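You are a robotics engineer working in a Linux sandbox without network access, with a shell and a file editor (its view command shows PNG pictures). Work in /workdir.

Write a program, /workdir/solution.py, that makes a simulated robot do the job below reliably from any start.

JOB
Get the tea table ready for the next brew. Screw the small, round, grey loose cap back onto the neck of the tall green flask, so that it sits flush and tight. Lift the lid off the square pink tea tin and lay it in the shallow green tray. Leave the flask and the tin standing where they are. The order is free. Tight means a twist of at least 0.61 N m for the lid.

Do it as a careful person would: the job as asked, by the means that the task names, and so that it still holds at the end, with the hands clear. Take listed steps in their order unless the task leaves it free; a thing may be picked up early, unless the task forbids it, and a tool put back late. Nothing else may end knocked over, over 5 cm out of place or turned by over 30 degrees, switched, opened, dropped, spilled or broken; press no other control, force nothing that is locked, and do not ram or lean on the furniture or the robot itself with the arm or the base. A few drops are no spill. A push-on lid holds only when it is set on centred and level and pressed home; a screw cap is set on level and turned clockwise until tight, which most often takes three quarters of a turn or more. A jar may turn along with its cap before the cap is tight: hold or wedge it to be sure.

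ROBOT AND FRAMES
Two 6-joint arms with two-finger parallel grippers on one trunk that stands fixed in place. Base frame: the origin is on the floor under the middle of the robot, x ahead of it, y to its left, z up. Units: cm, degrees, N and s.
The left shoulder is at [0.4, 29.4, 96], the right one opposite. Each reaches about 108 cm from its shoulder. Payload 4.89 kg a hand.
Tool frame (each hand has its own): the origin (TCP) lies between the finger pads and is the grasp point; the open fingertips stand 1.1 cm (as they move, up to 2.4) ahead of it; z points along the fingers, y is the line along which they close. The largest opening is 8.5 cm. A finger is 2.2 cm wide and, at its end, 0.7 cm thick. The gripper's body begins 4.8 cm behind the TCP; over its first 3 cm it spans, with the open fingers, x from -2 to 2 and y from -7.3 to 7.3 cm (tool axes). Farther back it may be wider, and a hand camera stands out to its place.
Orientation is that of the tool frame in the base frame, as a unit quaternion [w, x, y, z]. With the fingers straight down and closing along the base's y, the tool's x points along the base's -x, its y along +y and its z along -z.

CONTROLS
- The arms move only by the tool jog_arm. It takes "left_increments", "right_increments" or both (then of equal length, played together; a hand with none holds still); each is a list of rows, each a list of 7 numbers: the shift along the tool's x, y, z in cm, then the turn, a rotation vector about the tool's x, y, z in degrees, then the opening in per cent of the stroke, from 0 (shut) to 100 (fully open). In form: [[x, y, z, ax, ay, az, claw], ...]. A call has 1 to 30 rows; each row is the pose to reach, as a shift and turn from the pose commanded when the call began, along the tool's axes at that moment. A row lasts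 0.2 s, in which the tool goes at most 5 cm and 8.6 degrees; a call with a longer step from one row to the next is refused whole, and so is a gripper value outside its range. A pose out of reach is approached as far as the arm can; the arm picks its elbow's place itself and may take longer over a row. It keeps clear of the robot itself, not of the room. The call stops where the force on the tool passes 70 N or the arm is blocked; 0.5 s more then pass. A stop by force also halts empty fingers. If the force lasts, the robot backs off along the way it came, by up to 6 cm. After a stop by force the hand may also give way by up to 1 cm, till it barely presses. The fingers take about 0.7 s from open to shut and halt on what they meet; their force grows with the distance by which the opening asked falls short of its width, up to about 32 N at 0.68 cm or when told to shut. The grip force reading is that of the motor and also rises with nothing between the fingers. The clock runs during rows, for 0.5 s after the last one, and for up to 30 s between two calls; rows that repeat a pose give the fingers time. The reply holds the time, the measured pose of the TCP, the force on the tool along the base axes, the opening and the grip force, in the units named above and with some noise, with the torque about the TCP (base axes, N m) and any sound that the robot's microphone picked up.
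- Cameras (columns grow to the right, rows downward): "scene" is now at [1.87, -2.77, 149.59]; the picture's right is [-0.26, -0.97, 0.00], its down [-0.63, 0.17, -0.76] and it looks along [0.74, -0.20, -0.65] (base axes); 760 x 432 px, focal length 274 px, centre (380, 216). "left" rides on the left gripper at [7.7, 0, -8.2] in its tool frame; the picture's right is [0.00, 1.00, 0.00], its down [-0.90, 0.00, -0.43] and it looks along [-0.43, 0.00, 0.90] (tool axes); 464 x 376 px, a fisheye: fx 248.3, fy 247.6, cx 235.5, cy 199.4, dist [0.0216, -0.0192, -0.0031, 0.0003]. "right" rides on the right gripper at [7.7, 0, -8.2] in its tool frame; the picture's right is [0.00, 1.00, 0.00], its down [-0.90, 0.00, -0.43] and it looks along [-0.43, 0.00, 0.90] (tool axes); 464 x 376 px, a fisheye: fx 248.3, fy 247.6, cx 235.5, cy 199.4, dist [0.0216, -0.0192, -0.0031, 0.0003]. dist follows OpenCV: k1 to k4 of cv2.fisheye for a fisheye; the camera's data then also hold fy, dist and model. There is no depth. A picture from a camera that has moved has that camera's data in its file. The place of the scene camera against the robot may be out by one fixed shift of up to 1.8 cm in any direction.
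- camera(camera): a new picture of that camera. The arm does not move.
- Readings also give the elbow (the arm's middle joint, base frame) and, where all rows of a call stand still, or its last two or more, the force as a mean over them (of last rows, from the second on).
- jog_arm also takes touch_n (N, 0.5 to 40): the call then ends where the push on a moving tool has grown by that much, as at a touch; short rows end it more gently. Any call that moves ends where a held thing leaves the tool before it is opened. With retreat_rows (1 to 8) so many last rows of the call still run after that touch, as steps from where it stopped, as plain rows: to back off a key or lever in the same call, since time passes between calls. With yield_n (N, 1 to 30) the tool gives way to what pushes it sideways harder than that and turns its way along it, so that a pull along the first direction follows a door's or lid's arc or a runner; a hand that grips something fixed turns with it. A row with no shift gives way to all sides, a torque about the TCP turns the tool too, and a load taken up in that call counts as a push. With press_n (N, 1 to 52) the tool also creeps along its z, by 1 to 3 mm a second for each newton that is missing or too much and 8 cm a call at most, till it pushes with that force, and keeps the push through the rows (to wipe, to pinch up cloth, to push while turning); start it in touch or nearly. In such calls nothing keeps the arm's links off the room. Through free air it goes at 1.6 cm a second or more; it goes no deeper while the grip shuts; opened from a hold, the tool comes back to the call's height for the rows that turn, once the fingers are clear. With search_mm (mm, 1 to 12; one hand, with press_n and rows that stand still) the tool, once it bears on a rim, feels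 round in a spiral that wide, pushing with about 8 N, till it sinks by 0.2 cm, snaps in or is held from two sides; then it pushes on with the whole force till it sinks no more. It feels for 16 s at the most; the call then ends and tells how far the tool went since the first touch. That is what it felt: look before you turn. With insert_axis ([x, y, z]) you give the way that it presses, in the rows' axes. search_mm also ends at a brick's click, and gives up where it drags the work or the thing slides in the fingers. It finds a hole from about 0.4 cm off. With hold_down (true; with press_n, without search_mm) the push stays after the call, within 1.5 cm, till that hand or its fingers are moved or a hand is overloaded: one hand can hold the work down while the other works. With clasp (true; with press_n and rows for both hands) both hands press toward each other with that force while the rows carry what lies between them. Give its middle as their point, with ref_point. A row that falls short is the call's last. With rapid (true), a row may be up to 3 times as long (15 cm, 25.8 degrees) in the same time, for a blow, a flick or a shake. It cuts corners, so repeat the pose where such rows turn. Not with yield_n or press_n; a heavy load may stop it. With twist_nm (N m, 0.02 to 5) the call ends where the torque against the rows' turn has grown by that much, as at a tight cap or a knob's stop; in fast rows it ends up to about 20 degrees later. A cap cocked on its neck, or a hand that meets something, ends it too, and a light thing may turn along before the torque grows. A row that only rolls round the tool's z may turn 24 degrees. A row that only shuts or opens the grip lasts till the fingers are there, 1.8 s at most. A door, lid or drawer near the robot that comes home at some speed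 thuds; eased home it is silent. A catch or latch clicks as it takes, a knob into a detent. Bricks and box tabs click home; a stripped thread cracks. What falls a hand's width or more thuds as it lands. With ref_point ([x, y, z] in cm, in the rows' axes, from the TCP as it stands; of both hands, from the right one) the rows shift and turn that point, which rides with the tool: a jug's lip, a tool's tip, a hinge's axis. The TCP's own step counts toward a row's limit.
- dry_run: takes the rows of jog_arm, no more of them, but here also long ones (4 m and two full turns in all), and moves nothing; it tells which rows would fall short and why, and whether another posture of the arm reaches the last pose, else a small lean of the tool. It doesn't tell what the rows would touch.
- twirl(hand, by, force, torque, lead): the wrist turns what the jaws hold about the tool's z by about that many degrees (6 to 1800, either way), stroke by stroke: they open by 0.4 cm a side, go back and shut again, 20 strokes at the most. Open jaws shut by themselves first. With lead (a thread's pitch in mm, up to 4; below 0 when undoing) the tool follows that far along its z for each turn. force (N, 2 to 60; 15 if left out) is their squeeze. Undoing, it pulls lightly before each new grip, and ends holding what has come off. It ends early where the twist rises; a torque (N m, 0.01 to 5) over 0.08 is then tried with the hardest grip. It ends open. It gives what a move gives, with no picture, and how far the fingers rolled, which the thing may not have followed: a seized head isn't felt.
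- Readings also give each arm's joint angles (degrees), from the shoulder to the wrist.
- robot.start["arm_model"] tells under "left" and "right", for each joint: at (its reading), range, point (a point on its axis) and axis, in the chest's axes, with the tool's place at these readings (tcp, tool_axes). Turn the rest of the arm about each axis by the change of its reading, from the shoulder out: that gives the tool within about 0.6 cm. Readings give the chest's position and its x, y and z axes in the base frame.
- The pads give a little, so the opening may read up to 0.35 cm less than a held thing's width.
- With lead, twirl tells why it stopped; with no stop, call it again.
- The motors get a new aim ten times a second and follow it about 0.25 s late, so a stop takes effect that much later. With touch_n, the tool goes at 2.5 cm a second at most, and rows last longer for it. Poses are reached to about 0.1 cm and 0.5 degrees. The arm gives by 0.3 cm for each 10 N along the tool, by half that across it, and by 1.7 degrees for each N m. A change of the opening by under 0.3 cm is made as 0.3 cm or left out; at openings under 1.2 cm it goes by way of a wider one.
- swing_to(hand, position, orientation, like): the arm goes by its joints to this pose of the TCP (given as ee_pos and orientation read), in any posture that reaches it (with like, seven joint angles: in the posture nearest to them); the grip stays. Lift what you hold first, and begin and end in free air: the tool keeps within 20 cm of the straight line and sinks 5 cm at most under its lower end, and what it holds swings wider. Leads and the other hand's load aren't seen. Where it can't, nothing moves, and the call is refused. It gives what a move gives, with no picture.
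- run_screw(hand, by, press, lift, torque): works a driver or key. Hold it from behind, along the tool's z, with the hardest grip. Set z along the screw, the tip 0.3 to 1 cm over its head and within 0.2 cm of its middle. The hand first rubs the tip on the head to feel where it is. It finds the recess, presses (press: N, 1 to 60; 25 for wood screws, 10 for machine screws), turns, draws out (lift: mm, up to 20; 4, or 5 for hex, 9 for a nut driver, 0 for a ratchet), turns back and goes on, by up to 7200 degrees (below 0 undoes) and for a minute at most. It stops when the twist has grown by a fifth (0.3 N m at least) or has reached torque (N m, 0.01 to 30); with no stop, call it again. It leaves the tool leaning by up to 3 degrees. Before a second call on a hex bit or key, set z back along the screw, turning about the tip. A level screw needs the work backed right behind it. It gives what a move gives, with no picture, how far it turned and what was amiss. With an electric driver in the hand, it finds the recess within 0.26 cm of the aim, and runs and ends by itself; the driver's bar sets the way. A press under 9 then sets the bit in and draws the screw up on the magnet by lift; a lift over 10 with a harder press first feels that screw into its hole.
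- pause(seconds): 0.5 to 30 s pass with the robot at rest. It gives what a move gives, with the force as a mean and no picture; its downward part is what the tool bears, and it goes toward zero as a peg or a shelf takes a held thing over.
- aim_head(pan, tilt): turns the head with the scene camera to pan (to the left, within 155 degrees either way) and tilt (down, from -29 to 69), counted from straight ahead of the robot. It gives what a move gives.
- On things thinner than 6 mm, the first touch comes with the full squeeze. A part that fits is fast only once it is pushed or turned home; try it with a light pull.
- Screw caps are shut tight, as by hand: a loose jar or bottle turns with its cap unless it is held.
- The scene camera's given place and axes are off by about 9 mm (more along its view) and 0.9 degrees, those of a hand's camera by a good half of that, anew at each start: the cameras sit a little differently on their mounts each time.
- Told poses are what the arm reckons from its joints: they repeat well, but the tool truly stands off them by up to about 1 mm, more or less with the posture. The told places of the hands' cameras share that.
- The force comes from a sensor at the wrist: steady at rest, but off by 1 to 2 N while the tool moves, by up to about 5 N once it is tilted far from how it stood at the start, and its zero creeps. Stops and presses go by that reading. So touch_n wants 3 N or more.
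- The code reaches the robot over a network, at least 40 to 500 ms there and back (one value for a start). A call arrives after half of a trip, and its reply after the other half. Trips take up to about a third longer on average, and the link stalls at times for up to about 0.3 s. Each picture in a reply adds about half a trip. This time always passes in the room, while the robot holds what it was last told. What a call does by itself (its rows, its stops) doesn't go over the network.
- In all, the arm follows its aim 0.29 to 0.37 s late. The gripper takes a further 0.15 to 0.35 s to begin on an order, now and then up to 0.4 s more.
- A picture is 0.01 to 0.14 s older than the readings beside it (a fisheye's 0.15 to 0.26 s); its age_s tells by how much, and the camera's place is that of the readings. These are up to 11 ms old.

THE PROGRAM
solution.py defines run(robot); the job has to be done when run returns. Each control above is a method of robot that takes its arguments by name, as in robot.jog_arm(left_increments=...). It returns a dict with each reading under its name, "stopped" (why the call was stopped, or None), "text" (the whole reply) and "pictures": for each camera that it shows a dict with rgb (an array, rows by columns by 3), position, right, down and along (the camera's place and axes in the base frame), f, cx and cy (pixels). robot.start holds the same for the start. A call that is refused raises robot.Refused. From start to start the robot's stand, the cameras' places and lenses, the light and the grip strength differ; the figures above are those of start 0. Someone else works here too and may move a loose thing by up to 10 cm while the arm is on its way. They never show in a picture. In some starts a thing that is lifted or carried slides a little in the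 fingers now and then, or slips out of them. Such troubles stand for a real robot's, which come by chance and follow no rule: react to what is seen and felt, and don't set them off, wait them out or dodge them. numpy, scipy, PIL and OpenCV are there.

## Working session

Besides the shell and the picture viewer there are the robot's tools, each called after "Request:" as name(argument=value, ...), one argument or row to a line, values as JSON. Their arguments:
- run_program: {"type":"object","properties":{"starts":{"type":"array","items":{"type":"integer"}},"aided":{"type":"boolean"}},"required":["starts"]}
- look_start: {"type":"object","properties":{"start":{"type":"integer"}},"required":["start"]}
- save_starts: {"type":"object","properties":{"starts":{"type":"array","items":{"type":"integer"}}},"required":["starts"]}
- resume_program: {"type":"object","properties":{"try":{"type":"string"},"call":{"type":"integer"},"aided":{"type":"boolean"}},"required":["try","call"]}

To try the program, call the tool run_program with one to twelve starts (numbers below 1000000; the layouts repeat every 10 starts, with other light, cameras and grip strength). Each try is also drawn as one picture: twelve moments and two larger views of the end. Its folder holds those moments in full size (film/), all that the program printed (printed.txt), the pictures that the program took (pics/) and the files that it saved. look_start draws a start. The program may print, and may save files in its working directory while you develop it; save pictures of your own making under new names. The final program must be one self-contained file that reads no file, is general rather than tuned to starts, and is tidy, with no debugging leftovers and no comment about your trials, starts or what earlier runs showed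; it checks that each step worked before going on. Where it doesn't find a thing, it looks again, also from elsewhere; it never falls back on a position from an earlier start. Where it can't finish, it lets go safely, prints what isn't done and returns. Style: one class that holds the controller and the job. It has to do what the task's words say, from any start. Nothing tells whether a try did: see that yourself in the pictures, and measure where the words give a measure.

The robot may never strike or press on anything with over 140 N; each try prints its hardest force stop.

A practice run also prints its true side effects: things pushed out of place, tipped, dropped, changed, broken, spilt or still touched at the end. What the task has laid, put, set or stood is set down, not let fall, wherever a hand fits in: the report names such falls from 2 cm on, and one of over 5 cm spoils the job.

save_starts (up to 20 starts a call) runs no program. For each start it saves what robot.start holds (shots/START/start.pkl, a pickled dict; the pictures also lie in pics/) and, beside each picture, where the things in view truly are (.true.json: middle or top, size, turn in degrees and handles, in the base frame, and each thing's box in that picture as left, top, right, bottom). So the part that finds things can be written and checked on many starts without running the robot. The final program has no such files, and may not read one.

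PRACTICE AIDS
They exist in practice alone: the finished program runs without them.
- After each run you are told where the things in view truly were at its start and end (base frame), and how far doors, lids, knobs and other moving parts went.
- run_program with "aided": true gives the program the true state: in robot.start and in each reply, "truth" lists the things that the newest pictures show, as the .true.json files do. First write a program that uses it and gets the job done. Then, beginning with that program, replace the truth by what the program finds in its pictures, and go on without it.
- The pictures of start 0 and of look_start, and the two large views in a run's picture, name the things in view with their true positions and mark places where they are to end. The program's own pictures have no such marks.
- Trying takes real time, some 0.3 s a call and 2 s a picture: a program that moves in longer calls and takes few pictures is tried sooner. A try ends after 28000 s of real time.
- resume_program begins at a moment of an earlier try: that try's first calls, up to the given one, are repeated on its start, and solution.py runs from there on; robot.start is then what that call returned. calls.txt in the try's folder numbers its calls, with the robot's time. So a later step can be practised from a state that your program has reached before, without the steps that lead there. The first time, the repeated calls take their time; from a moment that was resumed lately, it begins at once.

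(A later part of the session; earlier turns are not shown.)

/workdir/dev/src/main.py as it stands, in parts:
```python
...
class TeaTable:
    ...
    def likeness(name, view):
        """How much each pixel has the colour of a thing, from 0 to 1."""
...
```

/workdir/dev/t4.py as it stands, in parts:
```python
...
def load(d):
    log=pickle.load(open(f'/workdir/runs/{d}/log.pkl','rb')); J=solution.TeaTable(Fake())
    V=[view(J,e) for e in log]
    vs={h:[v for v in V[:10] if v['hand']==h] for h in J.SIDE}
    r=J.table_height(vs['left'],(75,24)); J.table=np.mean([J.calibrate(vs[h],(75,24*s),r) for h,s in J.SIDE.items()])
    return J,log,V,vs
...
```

```bash
cd /workdir; cat -n dev/src/main.py | sed -n 400,900p
```

```text
   400	            for distance in np.arange(0.01, run[-1], 0.25):
   401	                i = np.searchsorted(run, distance) - 1
   402	                share = (distance - run[i]) / (run[i + 1] - run[i])
   403	                weight = np.zeros(len(every))
   404	                weight[loop[i:i + 2]] = 1 - share, share
   405	                if all(cv2.pointPolygonTest(other, tuple(weight @ every), True) < -0.05 for other in others):
   406	                    weights.append(weight)
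   407	                    normals.append(sides[i, ::-1] * [1, -1] / (run[i + 1] - run[i]))
   408	        weights, normals = np.array(weights), np.array(normals)
   409	        spots = weights @ every
   410	        ticks = np.arange(-reach - 4 * pixel, reach + 4 * pixel, pixel / 2)
   411	        across = spots[:, None] + normals[:, None] * ticks[:, None]
   412	        profile = self.sample(view, self.contrast(name, view), np.dstack([across, np.full(across.shape[:2], level)]))
   413	        fall = np.nan_to_num(cv2.filter2D(profile, -1, np.array([[1, 2, 3, 3, 2, 0, -2, -3, -3, -2, -1]]) / 11))[:, 5:-5]
   414	        peak = np.clip(fall.argmax(axis=1), 1, fall.shape[1] - 2)
   415	        before, top, after = (fall[np.arange(len(fall)), peak + d] for d in (-1, 0, 1))
   416	        good = (top > 0.15) & (top >= before) & (top >= after)
   417	        offsets = ticks[5:-5][peak] + pixel / 4 * (before - after) / (before + after - 2 * top - 1e-6)
   418	        seen = spots + normals * offsets[:, None]
   419	        return lambda at: np.sum((seen - weights @ np.vstack(cast(at))) * normals, axis=1)[good], len(spots)
   420	
   421	    def fit(self, name, views, guess, free=(0, 1, 3)):
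   422	        """Moves a place along its free entries till the outline fits the views. Also gives the share that fits."""
   423	        place, free = np.array(guess, float), list(free)
   424	        for reach in (1.5, 1.0, 0.6, 0.35, 0.35)[len(free) < 6:]:
   425	            outlines = [self.edges(name, view, place, reach) for view in views]
   426	
   427	            def misses(values):
   428	                at = place.copy()
   429	                at[free] = values[1:]
   430	                gaps = [outline(at) - values[0] for outline, _ in outlines]
   431	                return np.concatenate([[2 * values[0]], 0.002 * (at - guess), *gaps])
   432	
   433	            result = least_squares(misses, np.r_[0, place[free]], loss='cauchy', f_scale=max(reach / 5, 0.08))
   434	            place[free] = result.x[1:]
   435	        return place, np.sum(np.abs(result.fun[7:]) < 0.18) / sum(count for _, count in outlines)
   436	
   437	    def survey(self):
   438	        """Looks over the whole table with both hands, from new viewpoints each time, for the things without a place."""
   439	        views = {hand: [] for hand in self.SIDE}
   440	        ahead, aside = next(self.shifts)
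   441	        for x, y, z, heading, pitch in self.SURVEY:
   442	            self.move({hand: ([x + ahead, side * (y + aside), z], self.frame(side * heading, pitch))
   443	                       for hand, side in self.SIDE.items()})
   444	            for hand in self.SIDE:
   445	                views[hand].append(self.look(hand))
   446	        if self.table is None:
   447	            rough = self.table_height(views['left'], (75, 24))
   448	            self.table = np.mean([self.calibrate(views[hand], (75, 24 * side), rough) for hand, side in self.SIDE.items()])
   449	        for name in self.SHAPES:
   450	            if name not in self.places and (name != 'lid' or self.lid_loose):
   451	                feet = self.LID_FEET if name == 'lid' else (0,)
   452	                place, score = max((self.search(name, seen, (75, 0), 55, feet) for seen in views.values()),
   453	                                   key=lambda item: item[1])
   454	                if score > self.LEAST_SCORE[name]:
   455	                    self.places[name] = place
   456	
   457	    def locate(self, *names):
   458	        if not self.places.keys() >= set(names):
   459	            self.survey()
   460	        for name in names:
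   461	            if name not in self.places:
   462	                raise RuntimeError(f'the {name} is not to be found')
   463	
   464	    def measure(self, name, views, feet=(0,), free=(0, 1, 3)):
   465	        """Measures the place of a thing near where it was last seen. A thing that is not there loses its place."""
   466	        guess, score = self.search(name, views, self.places.pop(name), 14, feet)
   467	        place, share = self.fit(name, views, guess, free) if score > self.LEAST_SCORE[name] else (guess, 0)
   468	        if share < self.LEAST_SHARE[name]:
   469	            raise RuntimeError(f'the {name} is not in sight')
   470	        period = self.SYMMETRY.get(name)
   471	        place[3] = (place[3] + period / 2) % period - period / 2 if period else 0
   472	        self.places[name] = place
   473	        return place
   474	
   475	    def hover(self, name, hand):
   476	        self.fly(hand, self.places[name], self.frame())
   477	        return self.measure(name, [self.look(hand)])
   478	
   479	    def confirm(self, name, hand):
   480	        """Measures a thing again just before a hand takes it."""
   481	        before = self.places[name]
   482	        place = self.measure(name, [self.look(hand)])
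   483	        if np.linalg.norm(place[:2] - before[:2]) > 1:
   484	            raise RuntimeError(f'the {name} has been moved')
   485	        return place
   486	
   487	    # ---------------------------------------------------------------- the lid
   488	
   489	    def take_lid(self, middle, axes):
   490	        """Grips the lid, which is nearly as wide as the jaws open. A finger that lands on it shows by its lever."""
   491	        for _ in range(6):
   492	            self.go('left', middle - 3 * axes[:, 2], axes)
   493	            self.go('left', middle - 2.6 * axes[:, 2], axes)
   494	            self.go('left', middle + 0.3 * axes[:, 2], axes, stride=0.3, touch_n=4)
   495	            if (middle - self.pose('left')[0]) @ axes[:, 2] < 1.1:
   496	                break
   497	            self.press('left', 6)
   498	            middle = middle - np.sign(np.dot(self.state['left_torque'], axes[:, 0])) * 0.18 * axes[:, 1]
   499	            self.go('left', self.pose('left')[0] - 1.5 * axes[:, 2])
   500	        else:
   501	            raise RuntimeError('the fingers do not get round the lid')
   502	        if not 7.8 < self.grip('left', 0) < 8.4:
   503	            raise RuntimeError('the grip missed the lid')
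   504	
   505	    def pull_lid(self):
   506	        """Pulls the gripped lid off while the right hand holds the tin."""
   507	        tin = self.places['tin']
   508	        axes, ahead = self.frame(tin[3], 33), self.frame(tin[3], 0)[:, 2]
   509	        hold = self.over(tin, 5.7) - 1.8 * ahead
   510	        for position in (self.over((52, -22), 22), hold - 20 * ahead + [0, 0, 12], hold - 9 * ahead):
   511	            self.enter('right', position, axes)
   512	        if self.enter('right', hold, axes, touch_n=6) or not 7.0 < self.grip('right', 0) < 7.7:
   513	            raise RuntimeError('the grip missed the tin')
   514	        self.lid_loose = True
   515	        for by, stride in ((1.5, 0.25), (2.5, 1)):
   516	            self.carry('left', self.pose('left')[0] + [0, 0, by], stride=stride)
   517	        if self.state['left_force'][2] < -10:
   518	            raise RuntimeError('the lid does not come off')
   519	        self.withdraw('right')
   520	
   521	    def find_lid(self):
   522	        """Measures the place and tilt of the loose lid from three sides, from as near as there is room."""
   523	        self.locate('lid')
   524	        lid = self.places['lid']
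   525	        spot = self.over(lid, max(14, lid[2] + 8))
   526	        while not all(self.clear('left', spot, self.frame(heading)) for heading in range(-90, 91, 30)):
   527	            spot[2] += 2
   528	        self.descend('left', spot, self.frame(-90))
   529	        views = [self.look('left')]
   530	        for heading in (0, 90):
   531	            self.go('left', spot, self.frame(heading))
   532	            views.append(self.look('left'))
   533	        self.go('left', spot, self.frame())
   534	        self.withdraw('left')
   535	        return self.measure('lid', views, self.LID_FEET, free=range(6))
   536	
   537	    def in_tray(self, lid):
   538	        tray = self.places['tray']
   539	        local = (self.corners('lid', lid)[0] - self.over(tray, 0)) @ self.attitude(tray)
   540	        return np.all(np.abs(local) < [8.6, 5.6, 3.6])
   541	
   542	    def move_lid(self, lid):
   543	        """Takes the lid off the tin, or up from where it has fallen, and lays it in the tray."""
   544	        grip = self.choose_grip('left', lid, 90, (0, -1.3, 1.3))
   545	        position, axes = self.grip_pose(lid, *grip)
   546	        self.descend('left', position - 4.8 * axes[:, 2], axes)
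   547	        if not self.lid_loose:
   548	            position, axes = self.grip_pose(self.confirm('tin', 'left') + self.LID_ON_TIN, *grip)
   549	        self.take_lid(position, axes)
   550	        if lid[2] > 8:
   551	            self.pull_lid()
   552	        else:
   553	            self.carry('left', self.pose('left')[0] - 4 * axes[:, 2], stride=1)
   554	            self.carry('left', self.pose('left')[0] + axes[:, 2] / axes[2, 2] * (15 - self.height('left')))
   555	        self.set_lid_down(*grip[1:])
   556	
   557	    def set_lid_down(self, pitch, shift):
   558	        """Looks at the tray past the lid in the hand, and lowers the lid into it till it touches."""
   559	        self.places.pop('lid', None)
   560	        tray = self.places['tray']
   561	        axes = self.frame(tray[3] - 90)
   562	        self.carry('left', self.over(tray, 15) - 7 * axes[:, 0], axes)
   563	        tray = self.measure('tray', [self.look('left')])
   564	        spot = self.over(tray, 0) + shift * axes[:, 0]
   565	        for height in (15, 6):
   566	            self.carry('left', self.over(spot, height), self.frame(tray[3] - 90, pitch))
   567	        if not self.carry('left', self.over(spot, 0.6), stride=0.3, touch_n=4) or self.height('left') > 3.5:
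   568	            raise RuntimeError('the lid does not reach the floor of the tray')
   569	        self.release('left')
   570	        self.places['lid'] = tray
   571	        self.withdraw('left')
   572	
   573	    def lay_lid(self):
   574	        self.locate('tray', 'tin')
   575	        self.hover('tray', 'left')
   576	        lid = self.find_lid() if self.lid_loose else self.hover('tin', 'left') + self.LID_ON_TIN
   577	        if not self.in_tray(lid):
   578	            self.move_lid(lid)
   579	            if not self.in_tray(self.find_lid()):
   580	                raise RuntimeError('the lid does not lie flat in the tray')
   581	
   582	    # ---------------------------------------------------------------- the cap
   583	
   584	    def bear_down(self, force):
   585	        """Has the left hand press the flask onto the table."""
   586	        for _ in range(4):
   587	            missing = self.free_force + force - self.state['left_force'][2]
   588	            if abs(missing) < 3:
   589	                break
   590	            self.lift('left', -np.clip(0.04 * missing, -0.6, 0.6))
   591	
   592	    def approach_flask(self, height):
   593	        """Brings the open left hand up to the flask from the side. Gives its axes."""
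   594	        flask, axes = self.places['flask'], self.frame(-30, 0)
   595	        self.enter('left', self.over(flask, self.TRAVEL) - 20 * axes[:, 2], axes)
   596	        self.enter('left', self.over(flask, height) - 13 * axes[:, 2], axes)
   597	        self.free_force = self.state['left_force'][2]
   598	        return axes
   599	
   600	    def hold_flask(self):
   601	        """Takes the flask by its shoulder with the left hand, while the right one keeps it in sight."""
   602	        self.hover('flask', 'right')
   603	        axes = self.approach_flask(22)
   604	        for gap in (9, 5.5, 0):
   605	            flask = self.confirm('flask', 'right')
   606	            if self.enter('left', self.over(flask, 22) - gap * axes[:, 2], axes, touch_n=5):
   607	                raise RuntimeError('the hand has met the flask')
   608	        if not 6.8 < self.grip('left', 80) < 8.0:
   609	            raise RuntimeError('the grip missed the flask')
   610	        self.bear_down(12)
   611	        self.confirm('flask', 'right')
   612	
   613	    def take_cap(self, cap, axes):
   614	        position = self.over(cap, cap[2] + 0.9 + 1.1 * abs(axes[2, 0])) - 1.45 * axes[:, 2]
   615	        self.go('right', position - 2.2 * axes[:, 2], axes)
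   616	        if self.go('right', position, axes, touch_n=5) or not 5.4 < self.grip('right', 0) < 6.0:
   617	            raise RuntimeError('the grip missed the cap')
   618	
   619	    def fetch_cap(self):
   620	        """Takes the cap from the table and lowers it onto the neck till it touches."""
   621	        cap = self.hover('cap', 'right')
   622	        position, axes = self.grip_pose(cap, *self.choose_grip('right', cap, 30))
   623	        self.descend('right', position - 7 * axes[:, 2], axes)
   624	        self.take_cap(self.confirm('cap', 'right'), axes)
   625	        held = self.pose('right')[0] - self.over(self.places.pop('cap'), 0)
   626	        self.cap_fetched = True
   627	        flask = self.places['flask']
   628	        for place in (cap, flask):
   629	            self.carry('right', self.in_reach('right', self.over(place, self.RIM + 2.2) + held, axes))
   630	        self.carry('right', self.over(flask, self.RIM + 1.2) + held, axes)
   631	        if not self.carry('right', self.over(flask, self.RIM - 4) + held, stride=0.3, touch_n=4):
   632	            raise RuntimeError('the cap does not meet the neck')
   633	
   634	    def inspect_cap(self):
   635	        """Lets go of the cap and looks at it on the flask. Gives its place and how it lies."""
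   636	        flask = self.places['flask']
   637	        self.release('right')
   638	        spot = self.in_reach('right', self.over(flask, self.RIM + 6), self.frame())
   639	        self.lift('right', self.RIM + 3.5 - self.height('right'))
   640	        self.go('right', spot)
   641	        self.go('right', spot, self.frame())
   642	        view = self.look('right')
   643	        guess, score = self.search('cap', [view], flask, 2, (self.RIM - 1.1, self.RIM))
   644	        if score < 0.35:
   645	            self.cap_fetched = False
   646	            raise RuntimeError('the cap is not on the flask')
   647	        cap, share = self.fit('cap', [view], guess, free=(0, 1, 2))
   648	        face = self.sample(view, view['light'], self.grid(cap, 1.7, 0.2, self.table + cap[2] + 1.8))
   649	        if share > self.LEAST_SHARE['cap'] and face.std() > 0.2:
   650	            return cap, 'upside down'
   651	        if share < self.LEAST_SHARE['cap'] or cap[2] > self.RIM - 0.55:
   652	            return cap, 'crooked'
   653	        return cap, 'seated'
   654	
   655	    def turn_cap_over(self, cap):
   656	        """Has the left hand turn over a cap that lies upside down on the neck."""
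   657	        self.park('right')
   658	        self.withdraw('left')
   659	        axes = self.approach_flask(self.RIM + 1.1)
   660	        middle = self.over(cap, self.RIM + 1.1)
   661	        if self.go('left', middle, axes, touch_n=5) or not 5.4 < self.grip('left', 0) < 6.0:
   662	            raise RuntimeError('the grip missed the cap')
   663	        rolled = axes @ Rotation.from_euler('z', 174, degrees=True).as_matrix()
   664	        self.carry('left', middle + [0, 0, 5])
   665	        self.carry('left', middle + [0, 0, 5], rolled)
   666	        self.carry('left', self.over(self.places['flask'], self.RIM + 0.7), stride=0.3, touch_n=4)
   667	        self.release('left')
   668	        self.go('left', middle - 10 * axes[:, 2])
   669	        self.withdraw('left')
   670	
   671	    def tighten(self, cap):
   672	        """Turns the cap clockwise for one stroke of the wrist, or till it is tight. Gives the greatest twist."""
   673	        self.grip('left', 0)
   674	        self.bear_down(24)
   675	        self.take_cap(cap, self.frame(158))
   676	        zero, twist, left = self.state['right_torque'][2], 0.0, 300
   677	        while twist < self.TIGHT and left > 0:
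   678	            turn = 15 if twist < 0.2 else 4
   679	            self.jog({'right': np.outer([0.5, 1], [0, 0, 0, 0, 0, turn])}, press_n=12)
   680	            twist = max(twist, self.state['right_torque'][2] - zero)
   681	            left = left - turn if twist < 0.2 else min(left - turn, 32)
   682	        return twist
   683	
   684	    def screw_cap(self):
   685	        self.locate('flask', *([] if self.cap_fetched else ['cap']))
   686	        self.hold_flask()
   687	        if not self.cap_fetched:
   688	            self.fetch_cap()
   689	        twist = 0.0
   690	        for heading in (0, 90) * 4:
   691	            cap, lie = self.inspect_cap()
   692	            if lie == 'upside down':
   693	                self.turn_cap_over(cap)
   694	                self.hold_flask()
   695	            elif lie == 'crooked':
   696	                self.take_cap(np.r_[self.places['flask'][:2], self.RIM - 1.1], self.frame(heading))
   697	                self.press('right', 8, search_mm=6)
   698	                twist = 0.0
   699	            elif twist < self.TIGHT_ENOUGH:
   700	                twist = self.tighten(cap)
   701	            elif cap[2] < self.RIM - 0.9:
   702	                self.bear_down(5)
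   703	                return
   704	        raise RuntimeError('the cap does not come to sit flush and tight')
   705	
   706	    # ---------------------------------------------------------------- the whole job
   707	
   708	    def attempt(self, step, *arguments):
   709	        """Runs a step. Tells whether it worked, and prints why where it did not."""
   710	        try:
   711	            step(*arguments)
   712	        except (RuntimeError, ValueError, self.robot.Refused) as trouble:
   713	            print('Trouble:', trouble)
   714	            return False
   715	        return True
   716	
   717	    def work(self):
   718	        """Does both parts. After a trouble the hands let go, and the part is taken up again from what is seen."""
   719	        pending = {'laying the lid in the tray': self.lay_lid, 'screwing the cap on tight': self.screw_cap}
   720	        for _ in range(self.ATTEMPTS):
   721	            for name, part in list(pending.items()):
   722	                if self.attempt(part):
   723	                    del pending[name]
   724	                if self.table is not None:
   725	                    for hand in ('right', 'left'):
   726	                        self.attempt(self.park, hand)
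   727	        print('Not done: ' + ' and '.join(pending) if pending else 'The lid lies in the tray and the cap is tight.')
   728	
   729	
   730	def run(robot):
   731	    TeaTable(robot).work()
```

```bash
cd /workdir; cat dev/src/shim.py; cat dev/x7.py; cat dev/build.py; cat dev/t4.py; cat dev/t5.py; ls runs | tail -5; ls runs/023*
```

```text
import pickle as _pickle
class _Spy:
    def __init__(s, robot):
        s._r = robot; s.start = robot.start; s.Refused = robot.Refused; s.n = 0; s.log = []; s.last = robot.start; s.out = open('trace.txt', 'w'); s.seen = {}
    def say(s, *a):
        print(*a, file=s.out, flush=True)
    def __getattr__(s, name):
        def call(**k):
            import sys
            f = sys._getframe(1); st = []
            while f and f.f_code.co_name != 'run':
                st.append(f.f_code.co_name); f = f.f_back
            r = getattr(s._r, name)(**k); s.n += 1
            head = f"{s.n} t{r.get('time_s')} {'<'.join(x for x in st if x not in ('jog','work','spy'))} {name if name!='jog_arm' else ''} " + str({a: b for a, b in k.items() if 'incr' not in a} or '')
            if 'left_ee_pos' in r:
                s.last = r
                for h in ('left', 'right'):
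                    if h + '_increments' in k or k.get('hand') == h:
                        head += f" {h[0].upper()} {r[h+'_ee_pos']} F{r[h+'_force']} T{r[h+'_torque']} w{r[h+'_gripper_width']} g{r[h+'_grip_force']} j{r[h+'_joint angles'][-1]}"
                for l in r['text'].split('\n'):
                    if l and not l.startswith(('left_', 'right_', 'time_s', 'chest', 'head pan', 'left joints', 'right joints', 'taken')): head += ' | ' + l
            s.say(head)
            if name == 'camera':
                s.log.append(dict(n=s.n, cam=k['camera'], pic=r['pictures'][k['camera']], truth=r.get('truth'), read={a: b for a, b in s.last.items() if a not in ('pictures', 'truth')}, stack=st))
                for t in r.get('truth') or []:
                    key = (t['name'], tuple(t.get('size', ())))
                    if t['name'] == 'mug': key = ('mug', round(t.get('yaw', 0) / 20))
                    now = (*t['centre'], t.get('yaw', 0), t.get('tilt', 0))
                    if key in s.seen and np.abs((np.array(now) - s.seen[key]) * [1, 1, 1, .05, .1]).max() > 0.04:
                        s.say('      TRUE', key, now)
                    if key not in s.seen and t['name'] in ('lid', 'tea flask', 'tea tin', 'kit tray'): s.say('      FIRST', key, now)
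                    s.seen[key] = now
            return r
        return call


def run(robot):
    spy = _Spy(robot); job = TeaTable(spy)
    def wrap(name):
        inner = getattr(job, name)
        def spy_(*a, **k):
            r = inner(*a, **k); spy.say('    ', name, [x for x in a if isinstance(x, (str, float, int))], [np.round(x, 2).tolist() if x is not None and not isinstance(x, (str, bool, np.bool_)) else x for x in (r if isinstance(r, tuple) else [r])]); return r
        setattr(job, name, spy_)
    for name in WATCH:
        if hasattr(job, name): wrap(name)
    try:
        (globals().get('experiment') or TeaTable.work)(job)
    finally:
        _pickle.dump(spy.log, open('log.pkl', 'wb'))
WATCH = ('search', 'fit', 'calibrate', 'inspect_cap', 'tighten', 'choose_grip', 'in_tray')
def experiment(s):
    np.set_printoptions(suppress=True)
    k=CASES[int(round(s.robot.start['left_ee_pos'][0]*100))]
    s.survey()
    old=dict(s.places)
    f=s.hover('flask','right'); a=np.radians(ANG[k]); d=10*np.array([np.cos(a),np.sin(a)])
    print('flask moved by',d.round(1))
    s.go('right',s.over(f,29)); s.go('right',s.over(f,26.3)); s.grip('right',0); s.lift('right',0.8,stride=.4)
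    try: s.go('right',s.over(f[:2]+d,27.1),stride=1)
    except RuntimeError as e: print(e)
    s.go('right',s.pose('right')[0]-[0,0,1.5],stride=.3,touch_n=3); s.release('right'); s.park('right')
    s.places=old
    if ANG[k] not in (80,100): s.lay_lid=lambda:None
    s.work()
ANG=[0,180,20,-45,-90,80,-70,-135,45,100,135,0]
CASES={k:i for i,k in enumerate([3629,5143,4472,3574,3607,5146,3693,4345,5185,4461,4456,4988])}
import sys
s=open('/workdir/dev/src/main.py').read()
if '#VISION#' in s: s=s.replace('#VISION#',open('/workdir/dev/src/vision.py').read().rstrip('\n'))
if len(sys.argv)>1 and sys.argv[1]=='dev':
    s+=open('/workdir/dev/src/shim.py').read()
    for f in sys.argv[2:]: s+='\n'+open(f).read()
open('/workdir/solution.py','w').write(s); compile(s,'solution.py','exec'); print('built',len(s.split('\n')),'lines')
import sys,pickle,time,numpy as np
sys.path.insert(0,'/workdir')
import solution
np.set_printoptions(precision=2,suppress=True,linewidth=200,floatmode='fixed',sign=' ')
START=pickle.load(open('/workdir/shots/0/start.pkl','rb'))
class Fake:
    start=START; Refused=Exception
    def camera(s,camera): return {'pictures':{camera:s.pic}}
def view(J,e):
    J.robot.pic=e['pic']; return J.look(e['cam'])
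def load(d):
    log=pickle.load(open(f'/workdir/runs/{d}/log.pkl','rb')); J=solution.TeaTable(Fake())
    V=[view(J,e) for e in log]
    vs={h:[v for v in V[:10] if v['hand']==h] for h in J.SIDE}
    r=J.table_height(vs['left'],(75,24)); J.table=np.mean([J.calibrate(vs[h],(75,24*s),r) for h,s in J.SIDE.items()])
    return J,log,V,vs
if __name__=='__main__':
    for d in sys.argv[1:]:
        J,log,V,vs=load(d); print(d,J.table)
        for n in J.SHAPES:
            t=time.time(); r=[J.search(n,v,(75,0),55,J.LID_FEET if n=='lid' else (0,)) for v in vs.values()]
            print('  ',n,*[f'{p[:4]} {s:.2f}' for p,s in r],f'{time.time()-t:.1f}s')
from t4 import *
import cv2
def proj(J,v,P):
    eye,axes=J.eye(v); x,y,z=((P-eye)@axes).T; r=np.hypot(x,y); a=np.arctan2(r,z); s=a*np.polyval([*v['dist'][::-1],1],a*a)/r
    return np.c_[v['cx']+v['f']*x*s,v['cy']+v['fy']*y*s]
def crop(J,v,name,places,half=45,sc=5,img=None):
    c=proj(J,v,J.corners(name,places[0])[-1]).mean(0).astype(int)
    im=v['rgb'][...,::-1] if img is None else np.repeat((np.clip(img,0,1)*255).astype(np.uint8)[...,None],3,2)
    im=cv2.copyMakeBorder(np.ascontiguousarray(im),99,99,99,99,0)[c[1]+99-half:c[1]+99+half,c[0]+99-half:c[0]+99+half]
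    im=cv2.resize(im,None,fx=sc,fy=sc,interpolation=cv2.INTER_CUBIC)
    for p,col in zip(places,[(0,255,255),(255,255,0)]):
        q=(proj(J,v,J.corners(name,p)[-1])-c+half+.5)*sc
        cv2.polylines(im,[cv2.convexHull(q.astype(np.float32)).astype(np.int32)],True,col,1)
    return im
if __name__=='__main__':
    J,log,V,vs=load('019_start4')
    W=[v for e,v in zip(log,V) if 'find_lid' in e['stack']][:3]
    T=np.array([67.9,26.9,80.4-J.table,0,0,0]); B=np.array([67.82, 26.49, 1.3, -0.46, -18.17, -1.45])
    cv2.imwrite('/workdir/m.png',np.vstack([np.hstack([crop(J,v,'lid',[T,B]) for v in W]),np.hstack([crop(J,v,'lid',[T],img=J.contrast('lid',v)*.6+.2) for v in W])]))
023_start4
023_start5
023_start6
023_start7
023_start8
runs/023_start0:
calls.txt
film
film.png
log.pkl
pics
printed.txt
solution.py
trace.txt

runs/023_start1:
calls.txt
film
film.png
log.pkl
pics
printed.txt
solution.py
trace.txt

runs/023_start10:
calls.txt
film
film.png
log.pkl
pics
printed.txt
solution.py
trace.txt

runs/023_start2:
calls.txt
film
film.png
log.pkl
pics
printed.txt
solution.py
trace.txt

runs/023_start3:
calls.txt
film
film.png
log.pkl
pics
printed.txt
solution.py
trace.txt

runs/023_start4:
calls.txt
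film
film.png
log.pkl
pics
printed.txt
solution.py
trace.txt

runs/023_start5:
calls.txt
film
film.png
log.pkl
pics
printed.txt
solution.py
trace.txt

runs/023_start6:
calls.txt
film
film.png
log.pkl
pics
printed.txt
solution.py
trace.txt

runs/023_start7:
calls.txt
film
film.png
log.pkl
pics
printed.txt
solution.py
trace.txt

runs/023_start8:
calls.txt
film
film.png
log.pkl
pics
printed.txt
solution.py
trace.txt
```

```bash
cd /workdir; cat > dev/tr.sh <<'E'
#!/bin/bash
grep -vE "survey" /workdir/runs/$1/trace.txt | sed -E "s/move<go<//; s/ T\[[^]]*\]//" | cut -c1-${2:-170}
E
chmod +x dev/tr.sh; for s in 1 4; do echo == $s; cat runs/023_start$s/printed.txt; dev/tr.sh 023_start$s | sed -n 1,75p; done
```

```text
== 1
flask moved by [-10.   0.]
Trouble: the flask is not in sight
Trouble: the flask is not in sight
Trouble: the flask is not in sight
The lid lies in the tray and the cap is tight.
      FIRST ('tea flask', (10.0, 10.0, 25.8)) (70.0, -10.0, 92.9, 0.0, 0)
      FIRST ('tea tin', (7.4, 7.4, 11.3)) (72.0, 10.0, 85.6, 0.0, 0)
      FIRST ('lid', (8.2, 8.2, 1.8)) (72.0, 10.0, 90.7, 0.0, 0)
      FIRST ('kit tray', (17.0, 11.0, 3.0)) (68.0, 27.0, 81.5, 0.0, 0)
      FIRST ('lid', (5.8, 5.8, 1.8)) (75.0, -25.0, 80.9, 0.0, 0)
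     calibrate [np.float64(80.0)] [79.96]
     calibrate [np.float64(80.0)] [80.07]
     search ['flask', 55] [[70.5, -11.0, 0.0, 0.0, 0.0, 0.0], 0.39]
     search ['flask', 55] [[70.5, -9.5, 0.0, 0.0, 0.0, 0.0], 0.42]
     search ['cap', 55] [[93.0, 29.0, 0.0, 0.0, 0.0, 0.0], 0.55]
     search ['cap', 55] [[75.0, -25.0, 0.0, 0.0, 0.0, 0.0], 0.96]
     search ['tin', 55] [[72.0, 10.0, 0.0, 0.0, 0.0, 0.0], 0.76]
     search ['tin', 55] [[72.0, 9.5, 0.0, 0.0, 0.0, 0.0], 0.66]
     search ['tray', 55] [[68.0, 27.0, 0.0, 0.0, 0.0, 0.0], 0.95]
     search ['tray', 55] [[67.5, 26.0, 0.0, 0.0, 0.0, 0.0], 0.81]
16 t27.2 fly<hover<experiment   R [70.49, -9.37, 112.97] F[-1.1, 0.5, 0.2] w8.52 g0.1 j15.9
17 tNone look<hover<experiment camera {'camera': 'right'}
     search ['flask', 14] [[71.0, -10.0, 0.0, 0.0, 0.0, 0.0], 0.6]
     fit ['flask'] [[70.14, -10.06, 0.0, 25.19, 0.0, 0.0], 0.88]
18 t29.5 experiment   R [70.12, -10.14, 108.97] F[-0.2, 0.2, 0.4] w8.52 g0.2 j15.4
19 t30.9 experiment   R [70.13, -10.04, 106.32] F[-0.2, 0.5, 0.2] w8.52 g0.0 j15.5
20 t33.7 grip<experiment   R [70.13, -10.02, 106.34] F[-0.2, 0.3, 0.4] w5.21 g35.1 j15.5
21 t35.5 lift<experiment   R [70.13, -10.0, 106.95] F[-0.7, 0.0, -8.2] w5.21 g34.6 j15.5
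22 t38.8 experiment   R [60.13, -10.06, 107.29] F[0.2, 0.6, -8.2] w5.21 g35.2 j18.0
23 t40.9 experiment  {'touch_n': 3} R [60.19, -10.04, 106.33] F[-0.4, 0.5, -7.4] w5.21 g34.9 j18.0 | stopped in row 6 (right hand): the force on the tool changed by as mu
24 t42.9 grip<release<experiment   R [60.11, -10.07, 106.33] F[-0.1, 0.5, 1.3] w8.52 g0.0 j18.0
25 t44.3 lift<withdraw<park<experiment   R [60.11, -10.06, 109.4] F[-0.9, 0.6, -0.3] w8.52 g0.1 j18.0
26 t46.0 fly<withdraw<park<experiment   R [60.11, -10.04, 112.96] F[-0.3, 0.1, -0.2] w8.52 g0.1 j18.0
27 t48.2 fly<park<experiment   R [51.98, -24.03, 113.03] F[0.1, 0.8, 0.7] w8.52 g0.0 j5.8
28 t49.6 fly<park<attempt<experiment   R [51.99, -24.01, 113.03] F[-0.2, 0.2, 0.7] w8.52 g0.1 j5.8
29 t51.6 fly<park<attempt<experiment   L [52.0, 24.01, 113.04] F[0.1, -0.3, 0.3] w8.52 g0.1 j5.7
30 t54.2 fly<hover<hold_flask<screw_cap<attempt<experiment   R [70.44, -9.43, 113.04] F[-0.4, 0.1, 0.4] w8.52 g0.1 j15.7
31 tNone look<hover<hold_flask<screw_cap<attempt<experiment camera {'camera': 'right'}
      TRUE ('tea flask', (10.0, 10.0, 25.8)) (60.1, -10.0, 92.9, 0.0, 0)
     search ['flask', 14] [[64.0, -10.5, 0.0, 0.0, 0.0, 0.0], 0.15]
32 t57.4 fly<park<attempt<experiment   R [51.97, -23.95, 112.92] F[0.1, 0.6, 0.4] w8.52 g0.1 j5.7
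33 t58.9 fly<park<attempt<experiment   L [52.01, 24.03, 113.05] F[-0.1, 0.0, 0.4] w8.52 g0.0 j5.4
     search ['flask', 55] [[59.0, -4.0, 0.0, 0.0, 0.0, 0.0], 0.26]
     search ['flask', 55] [[60.5, -9.0, 0.0, 0.0, 0.0, 0.0], 0.38]
49 t84.3 fly<hover<hold_flask<screw_cap<attempt<experiment   R [60.58, -9.02, 113.1] F[0.0, 0.0, 0.3] w8.52 g0.2 j19.3
50 tNone look<hover<hold_flask<screw_cap<attempt<experiment camera {'camera': 'right'}
     search ['flask', 14] [[57.0, -9.5, 0.0, 0.0, 0.0, 0.0], 0.4]
     fit ['flask'] [[60.17, -10.1, 0.0, -0.71, 0.0, 0.0], 0.88]
51 t88.5 enter<approach_flask<hold_flask<screw_cap<attempt<experiment   L [42.77, -0.07, 112.98] F[-1.4, -0.2, 0.7] w8.52 g0.1 j-0.2
52 t90.5 enter<approach_flask<hold_flask<screw_cap<attempt<experiment   L [48.95, -3.6, 101.97] F[-0.8, -0.4, 0.9] w8.52 g0.2 j-0.2
53 tNone look<confirm<hold_flask<screw_cap<attempt<experiment camera {'camera': 'right'}
     search ['flask', 14] [[57.17, -9.6, 0.0, 0.0, 0.0, 0.0], 0.41]
     fit ['flask'] [[60.16, -10.07, 0.0, 36.05, 0.0, 0.0], 0.89]
54 t94.0 enter<hold_flask<screw_cap<attempt<experiment  {'touch_n': 5} L [52.34, -5.6, 101.97] F[-1.5, -0.7, 0.4] w8.52 g0.1 j-0.2
55 tNone look<confirm<hold_flask<screw_cap<attempt<experiment camera {'camera': 'right'}
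     search ['flask', 14] [[57.16, -9.57, 0.0, 0.0, 0.0, 0.0], 0.41]
     fit ['flask'] [[60.17, -10.08, 0.0, 47.63, 0.0, 0.0], 0.88]
56 t97.4 enter<hold_flask<screw_cap<attempt<experiment  {'touch_n': 5} L [55.43, -7.32, 102.0] F[-1.5, -0.5, 0.5] w8.52 g0.0 j-0.2
57 tNone look<confirm<hold_flask<screw_cap<attempt<experiment camera {'camera': 'right'}
     search ['flask', 14] [[57.17, -9.58, 0.0, 0.0, 0.0, 0.0], 0.4]
     fit ['flask'] [[60.18, -10.1, 0.0, 74.51, 0.0, 0.0], 0.91]
58 t101.7 enter<hold_flask<screw_cap<attempt<experiment  {'touch_n': 5} L [60.14, -10.15, 102.05] F[-1.5, -0.1, 1.2] w8.52 g0.0 j0.1
59 t103.5 grip<hold_flask<screw_cap<attempt<experiment   L [60.08, -10.1, 102.33] F[-1.5, 2.2, 6.3] w7.44 g22.0 j0.4
60 t104.9 lift<bear_down<hold_flask<screw_cap<attempt<experiment   L [60.11, -10.09, 102.33] F[-2.0, 3.1, 12.1] w7.44 g22.5 j0.4
61 tNone look<confirm<hold_flask<screw_cap<attempt<experiment camera {'camera': 'right'}
      TRUE ('tea flask', (10.0, 10.0, 25.8)) (60.1, -10.1, 92.9, 0.0, 0)
     search ['flask', 14] [[57.18, -9.6, 0.0, 0.0, 0.0, 0.0], 0.35]
     fit ['flask'] [[55.74, -8.92, 0.0, -18.42, 0.0, 0.0], 0.27]
62 t107.9 fly<park<attempt<experiment   R [51.99, -23.99, 112.96] F[-0.1, 0.6, 0.5] w8.52 g0.0 j5.9
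63 t110.7 grip<release<withdraw<park<attempt<experiment   L [60.04, -9.97, 102.5] F[-0.5, -0.3, 0.8] w8.52 g0.1 j0.3
64 t112.3 withdraw<park<attempt<experiment   L [55.48, -7.51, 101.4] F[-1.1, -0.3, 0.4] w8.52 g0.1 j-0.1
65 t113.9 withdraw<park<attempt<experiment   L [52.39, -5.62, 101.94] F[-0.8, -0.5, 0.3] w8.52 g0.0 j-0.3
66 t115.7 withdraw<park<attempt<experiment   L [48.95, -3.58, 101.96] F[-1.1, -0.5, 0.6] w8.52 g0.0 j-0.2
67 t117.7 withdraw<park<attempt<experiment   L [42.82, -0.07, 112.95] F[-1.0, -1.0, 0.6] w8.52 g0.0 j-0.2
68 t121.2 withdraw<park<attempt<experiment   L [50.07, 34.02, 117.95] F[-0.3, 0.7, 0.4] w8.52 g0.0 j-9.0
69 t123.2 fly<park<attempt<experiment   L [51.98, 24.05, 113.02] F[0.3, 0.2, 0.2] w8.52 g0.0 j5.6
     search ['flask', 55] [[60.0, -10.5, 0.0, 0.0, 0.0, 0.0], 0.36]
     search ['flask', 55] [[57.5, -12.5, 0.0, 0.0, 0.0, 0.0], 0.21]
85 t147.8 fly<hover<hold_flask<screw_cap<attempt<experiment   R [59.91, -10.5, 112.99] F[-0.3, 0.6, 0.7] w8.52 g0.0 j17.8
86 tNone look<hover<hold_flask<screw_cap<attempt<experiment camera {'camera': 'right'}
== 4
flask moved by [  0. -10.]
Trouble: the flask is not in sight
Trouble: the flask is not in sight
Trouble: the flask is not in sight
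Trouble: the flask is not in sight
Trouble: the flask is not in sight
Trouble: the flask is not in sight
Not done: screwing the cap on tight
      FIRST ('tea flask', (10.0, 10.0, 25.8)) (70.0, -10.0, 92.9, 0.0, 0)
      FIRST ('tea tin', (7.4, 7.4, 11.3)) (72.0, 10.0, 85.6, 0.0, 0)
      FIRST ('lid', (8.2, 8.2, 1.8)) (72.0, 10.0, 90.7, 0.0, 0)
      FIRST ('kit tray', (17.0, 11.0, 3.0)) (68.0, 27.0, 81.5, 0.0, 0)
      FIRST ('lid', (5.8, 5.8, 1.8)) (75.0, -25.0, 80.9, 0.0, 0)
     calibrate [np.float64(81.0)] [80.07]
     calibrate [np.float64(81.0)] [79.74]
     search ['flask', 55] [[70.0, -10.5, 0.0, 0.0, 0.0, 0.0], 0.42]
     search ['flask', 55] [[70.5, -9.5, 0.0, 0.0, 0.0, 0.0], 0.38]
     search ['cap', 55] [[93.0, 29.0, 0.0, 0.0, 0.0, 0.0], 0.55]
     search ['cap', 55] [[75.0, -25.0, 0.0, 0.0, 0.0, 0.0], 0.97]
     search ['tin', 55] [[72.0, 10.0, 0.0, 0.0, 0.0, 0.0], 0.7]
     search ['tin', 55] [[71.5, 9.5, 0.0, 0.0, 0.0, 0.0], 0.64]
     search ['tray', 55] [[67.5, 27.0, 0.0, 0.0, 0.0, 0.0], 0.95]
     search ['tray', 55] [[67.5, 26.0, 0.0, 0.0, 0.0, 0.0], 0.71]
16 t26.5 fly<hover<experiment   R [69.94, -10.45, 112.88] F[-0.2, 0.0, 0.1] w8.51 g0.0 j15.3
17 tNone look<hover<experiment camera {'camera': 'right'}
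     search ['flask', 14] [[71.0, -10.0, 0.0, 0.0, 0.0, 0.0], 0.55]
     fit ['flask'] [[69.9, -10.13, 0.0, -20.17, 0.0, 0.0], 0.93]
18 t28.7 experiment   R [69.93, -10.14, 108.97] F[-0.3, 0.4, 0.7] w8.51 g0.0 j15.6
19 t30.1 experiment   R [69.92, -10.14, 106.2] F[0.0, 0.1, 0.3] w8.51 g0.2 j15.6
20 t32.7 grip<experiment   R [69.93, -10.09, 106.2] F[-0.1, 1.4, 0.1] w5.2 g27.8 j15.6
21 t34.3 lift<experiment   R [69.99, -10.12, 106.97] F[0.2, 0.0, -7.8] w5.2 g27.5 j15.6
22 t37.7 experiment   R [69.84, -20.08, 107.13] F[-0.1, 2.8, -0.4] w5.33 g28.1 j7.1
23 t39.0 experiment  {'touch_n': 3} R [69.83, -20.07, 107.13] F[-0.1, 1.8, 0.4] w5.33 g28.3 j7.1 | stopped in row 2 (right hand): the force on the tool changed by as much
24 t41.0 grip<release<experiment   R [69.84, -20.13, 107.12] F[-0.3, 1.0, -0.1] w8.48 g0.7 j7.4
25 t42.4 lift<withdraw<park<experiment   R [69.88, -20.15, 110.1] F[0.1, -0.1, -0.5] w8.48 g0.1 j7.4
26 t43.8 fly<withdraw<park<experiment   R [69.85, -20.11, 112.94] F[-0.2, 0.5, 0.0] w8.48 g0.0 j7.4
27 t46.3 fly<park<experiment   R [51.97, -24.04, 112.85] F[0.2, 0.3, -0.1] w8.48 g0.0 j5.3
28 t47.7 fly<park<attempt<experiment   R [51.96, -24.05, 112.94] F[0.5, 0.8, -0.1] w8.48 g0.0 j5.3
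29 t49.7 fly<park<attempt<experiment   L [51.98, 24.03, 112.96] F[-0.3, 0.0, 0.1] w8.51 g0.2 j5.5
30 t52.3 fly<hover<hold_flask<screw_cap<attempt<experiment   R [70.05, -10.53, 112.67] F[-0.3, 0.0, 0.0] w8.48 g0.0 j15.2
31 tNone look<hover<hold_flask<screw_cap<attempt<experiment camera {'camera': 'right'}
      TRUE ('tea flask', (10.0, 10.0, 25.8)) (69.9, -14.6, 92.9, 0.0, 0)
     search ['flask', 14] [[66.5, -13.0, 0.0, 0.0, 0.0, 0.0], 0.44]
     fit ['flask'] [[65.84, -12.42, 0.0, 17.71, 0.0, 0.0], 0.12]
32 t55.5 fly<park<attempt<experiment   R [51.99, -23.91, 112.96] F[0.0, 0.3, 0.1] w8.48 g0.1 j6.1
33 t56.9 fly<park<attempt<experiment   L [52.05, 23.93, 112.86] F[-0.7, 0.1, -0.3] w8.51 g0.1 j5.8
     search ['flask', 55] [[67.5, -8.5, 0.0, 0.0, 0.0, 0.0], 0.24]
     search ['flask', 55] [[70.5, -14.0, 0.0, 0.0, 0.0, 0.0], 0.41]
49 t81.2 fly<hover<hold_flask<screw_cap<attempt<experiment   R [70.49, -14.04, 112.84] F[0.5, 0.2, 0.3] w8.48 g0.1 j12.5
50 tNone look<hover<hold_flask<screw_cap<attempt<experiment camera {'camera': 'right'}
     search ['flask', 14] [[66.5, -14.0, 0.0, 0.0, 0.0, 0.0], 0.42]
     fit ['flask'] [[69.81, -14.73, 0.0, -100.16, 0.0, 0.0], 0.93]
51 t85.5 enter<approach_flask<hold_flask<screw_cap<attempt<experiment   L [52.58, -4.74, 112.84] F[0.7, -3.2, 2.4] w8.51 g0.0 j-0.2
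52 t87.5 enter<approach_flask<hold_flask<screw_cap<attempt<experiment   L [58.61, -8.2, 101.87] F[0.5, -2.7, 3.7] w8.51 g0.1 j-0.2
53 tNone look<confirm<hold_flask<screw_cap<attempt<experiment camera {'camera': 'right'}
     search ['flask', 14] [[66.81, -14.23, 0.0, 0.0, 0.0, 0.0], 0.43]
     fit ['flask'] [[69.78, -14.74, 0.0, -55.44, 0.0, 0.0], 0.93]
54 t90.9 enter<hold_flask<screw_cap<attempt<experiment  {'touch_n': 5} L [61.97, -10.25, 101.93] F[1.0, -2.8, 3.3] w8.51 g0.0 j-0.2
55 tNone look<confirm<hold_flask<screw_cap<attempt<experiment camera {'camera': 'right'}
     search ['flask', 14] [[66.78, -14.24, 0.0, 0.0, 0.0, 0.0], 0.42]
     fit ['flask'] [[69.78, -14.73, 0.0, -58.25, 0.0, 0.0], 0.94]
56 t94.2 enter<hold_flask<screw_cap<attempt<experiment  {'touch_n': 5} L [65.07, -11.95, 101.86] F[0.8, -2.7, 2.9] w8.51 g0.0 j0.0
57 tNone look<confirm<hold_flask<screw_cap<attempt<experiment camera {'camera': 'right'}
     search ['flask', 14] [[66.78, -14.23, 0.0, 0.0, 0.0, 0.0], 0.4]
     fit ['flask'] [[66.99, -14.01, 0.0, 22.75, 0.0, 0.0], 0.1]
58 t97.2 fly<park<attempt<experiment   R [51.95, -23.89, 112.89] F[0.5, 0.1, 0.1] w8.48 g0.0 j5.8
59 t98.6 withdraw<park<attempt<experiment   L [62.04, -10.27, 101.94] F[1.4, -2.7, 3.2] w8.51 g0.0 j-0.2
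60 t100.2 withdraw<park<attempt<experiment   L [58.61, -8.23, 101.9] F[1.5, -3.0, 3.1] w8.51 g0.0 j-0.2
61 t102.2 withdraw<park<attempt<experiment   L [52.55, -4.61, 112.83] F[1.4, -2.6, 2.2] w8.51 g0.1 j-0.2
62 t105.8 withdraw<park<attempt<experiment   L [49.9, 33.95, 117.9] F[-0.7, -0.5, 0.4] w8.51 g0.0 j-9.0
63 t107.8 fly<park<attempt<experiment   L [52.02, 24.08, 112.85] F[0.3, 0.2, 0.1] w8.51 g0.1 j5.4
     search ['flask', 55] [[70.0, -15.0, 0.0, 0.0, 0.0, 0.0], 0.42]
     search ['flask', 55] [[67.0, -15.5, 0.0, 0.0, 0.0, 0.0], 0.26]
79 t131.4 fly<hover<hold_flask<screw_cap<attempt<experiment   R [70.02, -14.95, 112.87] F[-0.1, 0.5, -0.2] w8.48 g0.1 j11.7
80 tNone look<hover<hold_flask<screw_cap<attempt<experiment camera {'camera': 'right'}
     search ['flask', 14] [[66.5, -14.5, 0.0, 0.0, 0.0, 0.0], 0.43]
     fit ['flask'] [[69.81, -14.74, 0.0, 50.84, 0.0, 0.0], 0.93]
81 t135.5 enter<approach_flask<hold_flask<screw_cap<attempt<experiment   L [52.56, -4.8, 112.94] F[2.1, -2.7, 3.2] w8.51 g0.0 j-0.2
82 t137.5 enter<approach_flask<hold_flask<screw_cap<attempt<experiment   L [58.56, -8.25, 101.88] F[1.1, -2.4, 2.6] w8.51 g0.0 j-0.2
83 tNone look<confirm<hold_flask<screw_cap<attempt<experiment camera {'camera': 'right'}
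     search ['flask', 14] [[66.31, -14.74, 0.0, 0.0, 0.0, 0.0], 0.43]
     fit ['flask'] [[65.13, -14.75, 0.0, -24.17, 0.0, 0.0], 0.1]
84 t140.5 fly<park<attempt<experiment   R [52.0, -23.96, 112.98] F[0.0, -0.4, -0.3] w8.48 g0.0 j5.6
```

```bash
cd /workdir; cat > dev/t9.py <<'E'
from t5 import *
J,log,V,vs=load('023_start4')
ims=[]
for e,v in zip(log,V):
    if e['n'] in (17,31,50,57):
        ims.append(np.vstack([v['rgb'][...,::-1],np.repeat((J.likeness('flask',v)*255).astype(np.uint8)[...,None],3,2)]))
cv2.imwrite('/workdir/m.png',np.hstack(ims))
E
cd dev && python t9.py
```

```text
(no output)
```

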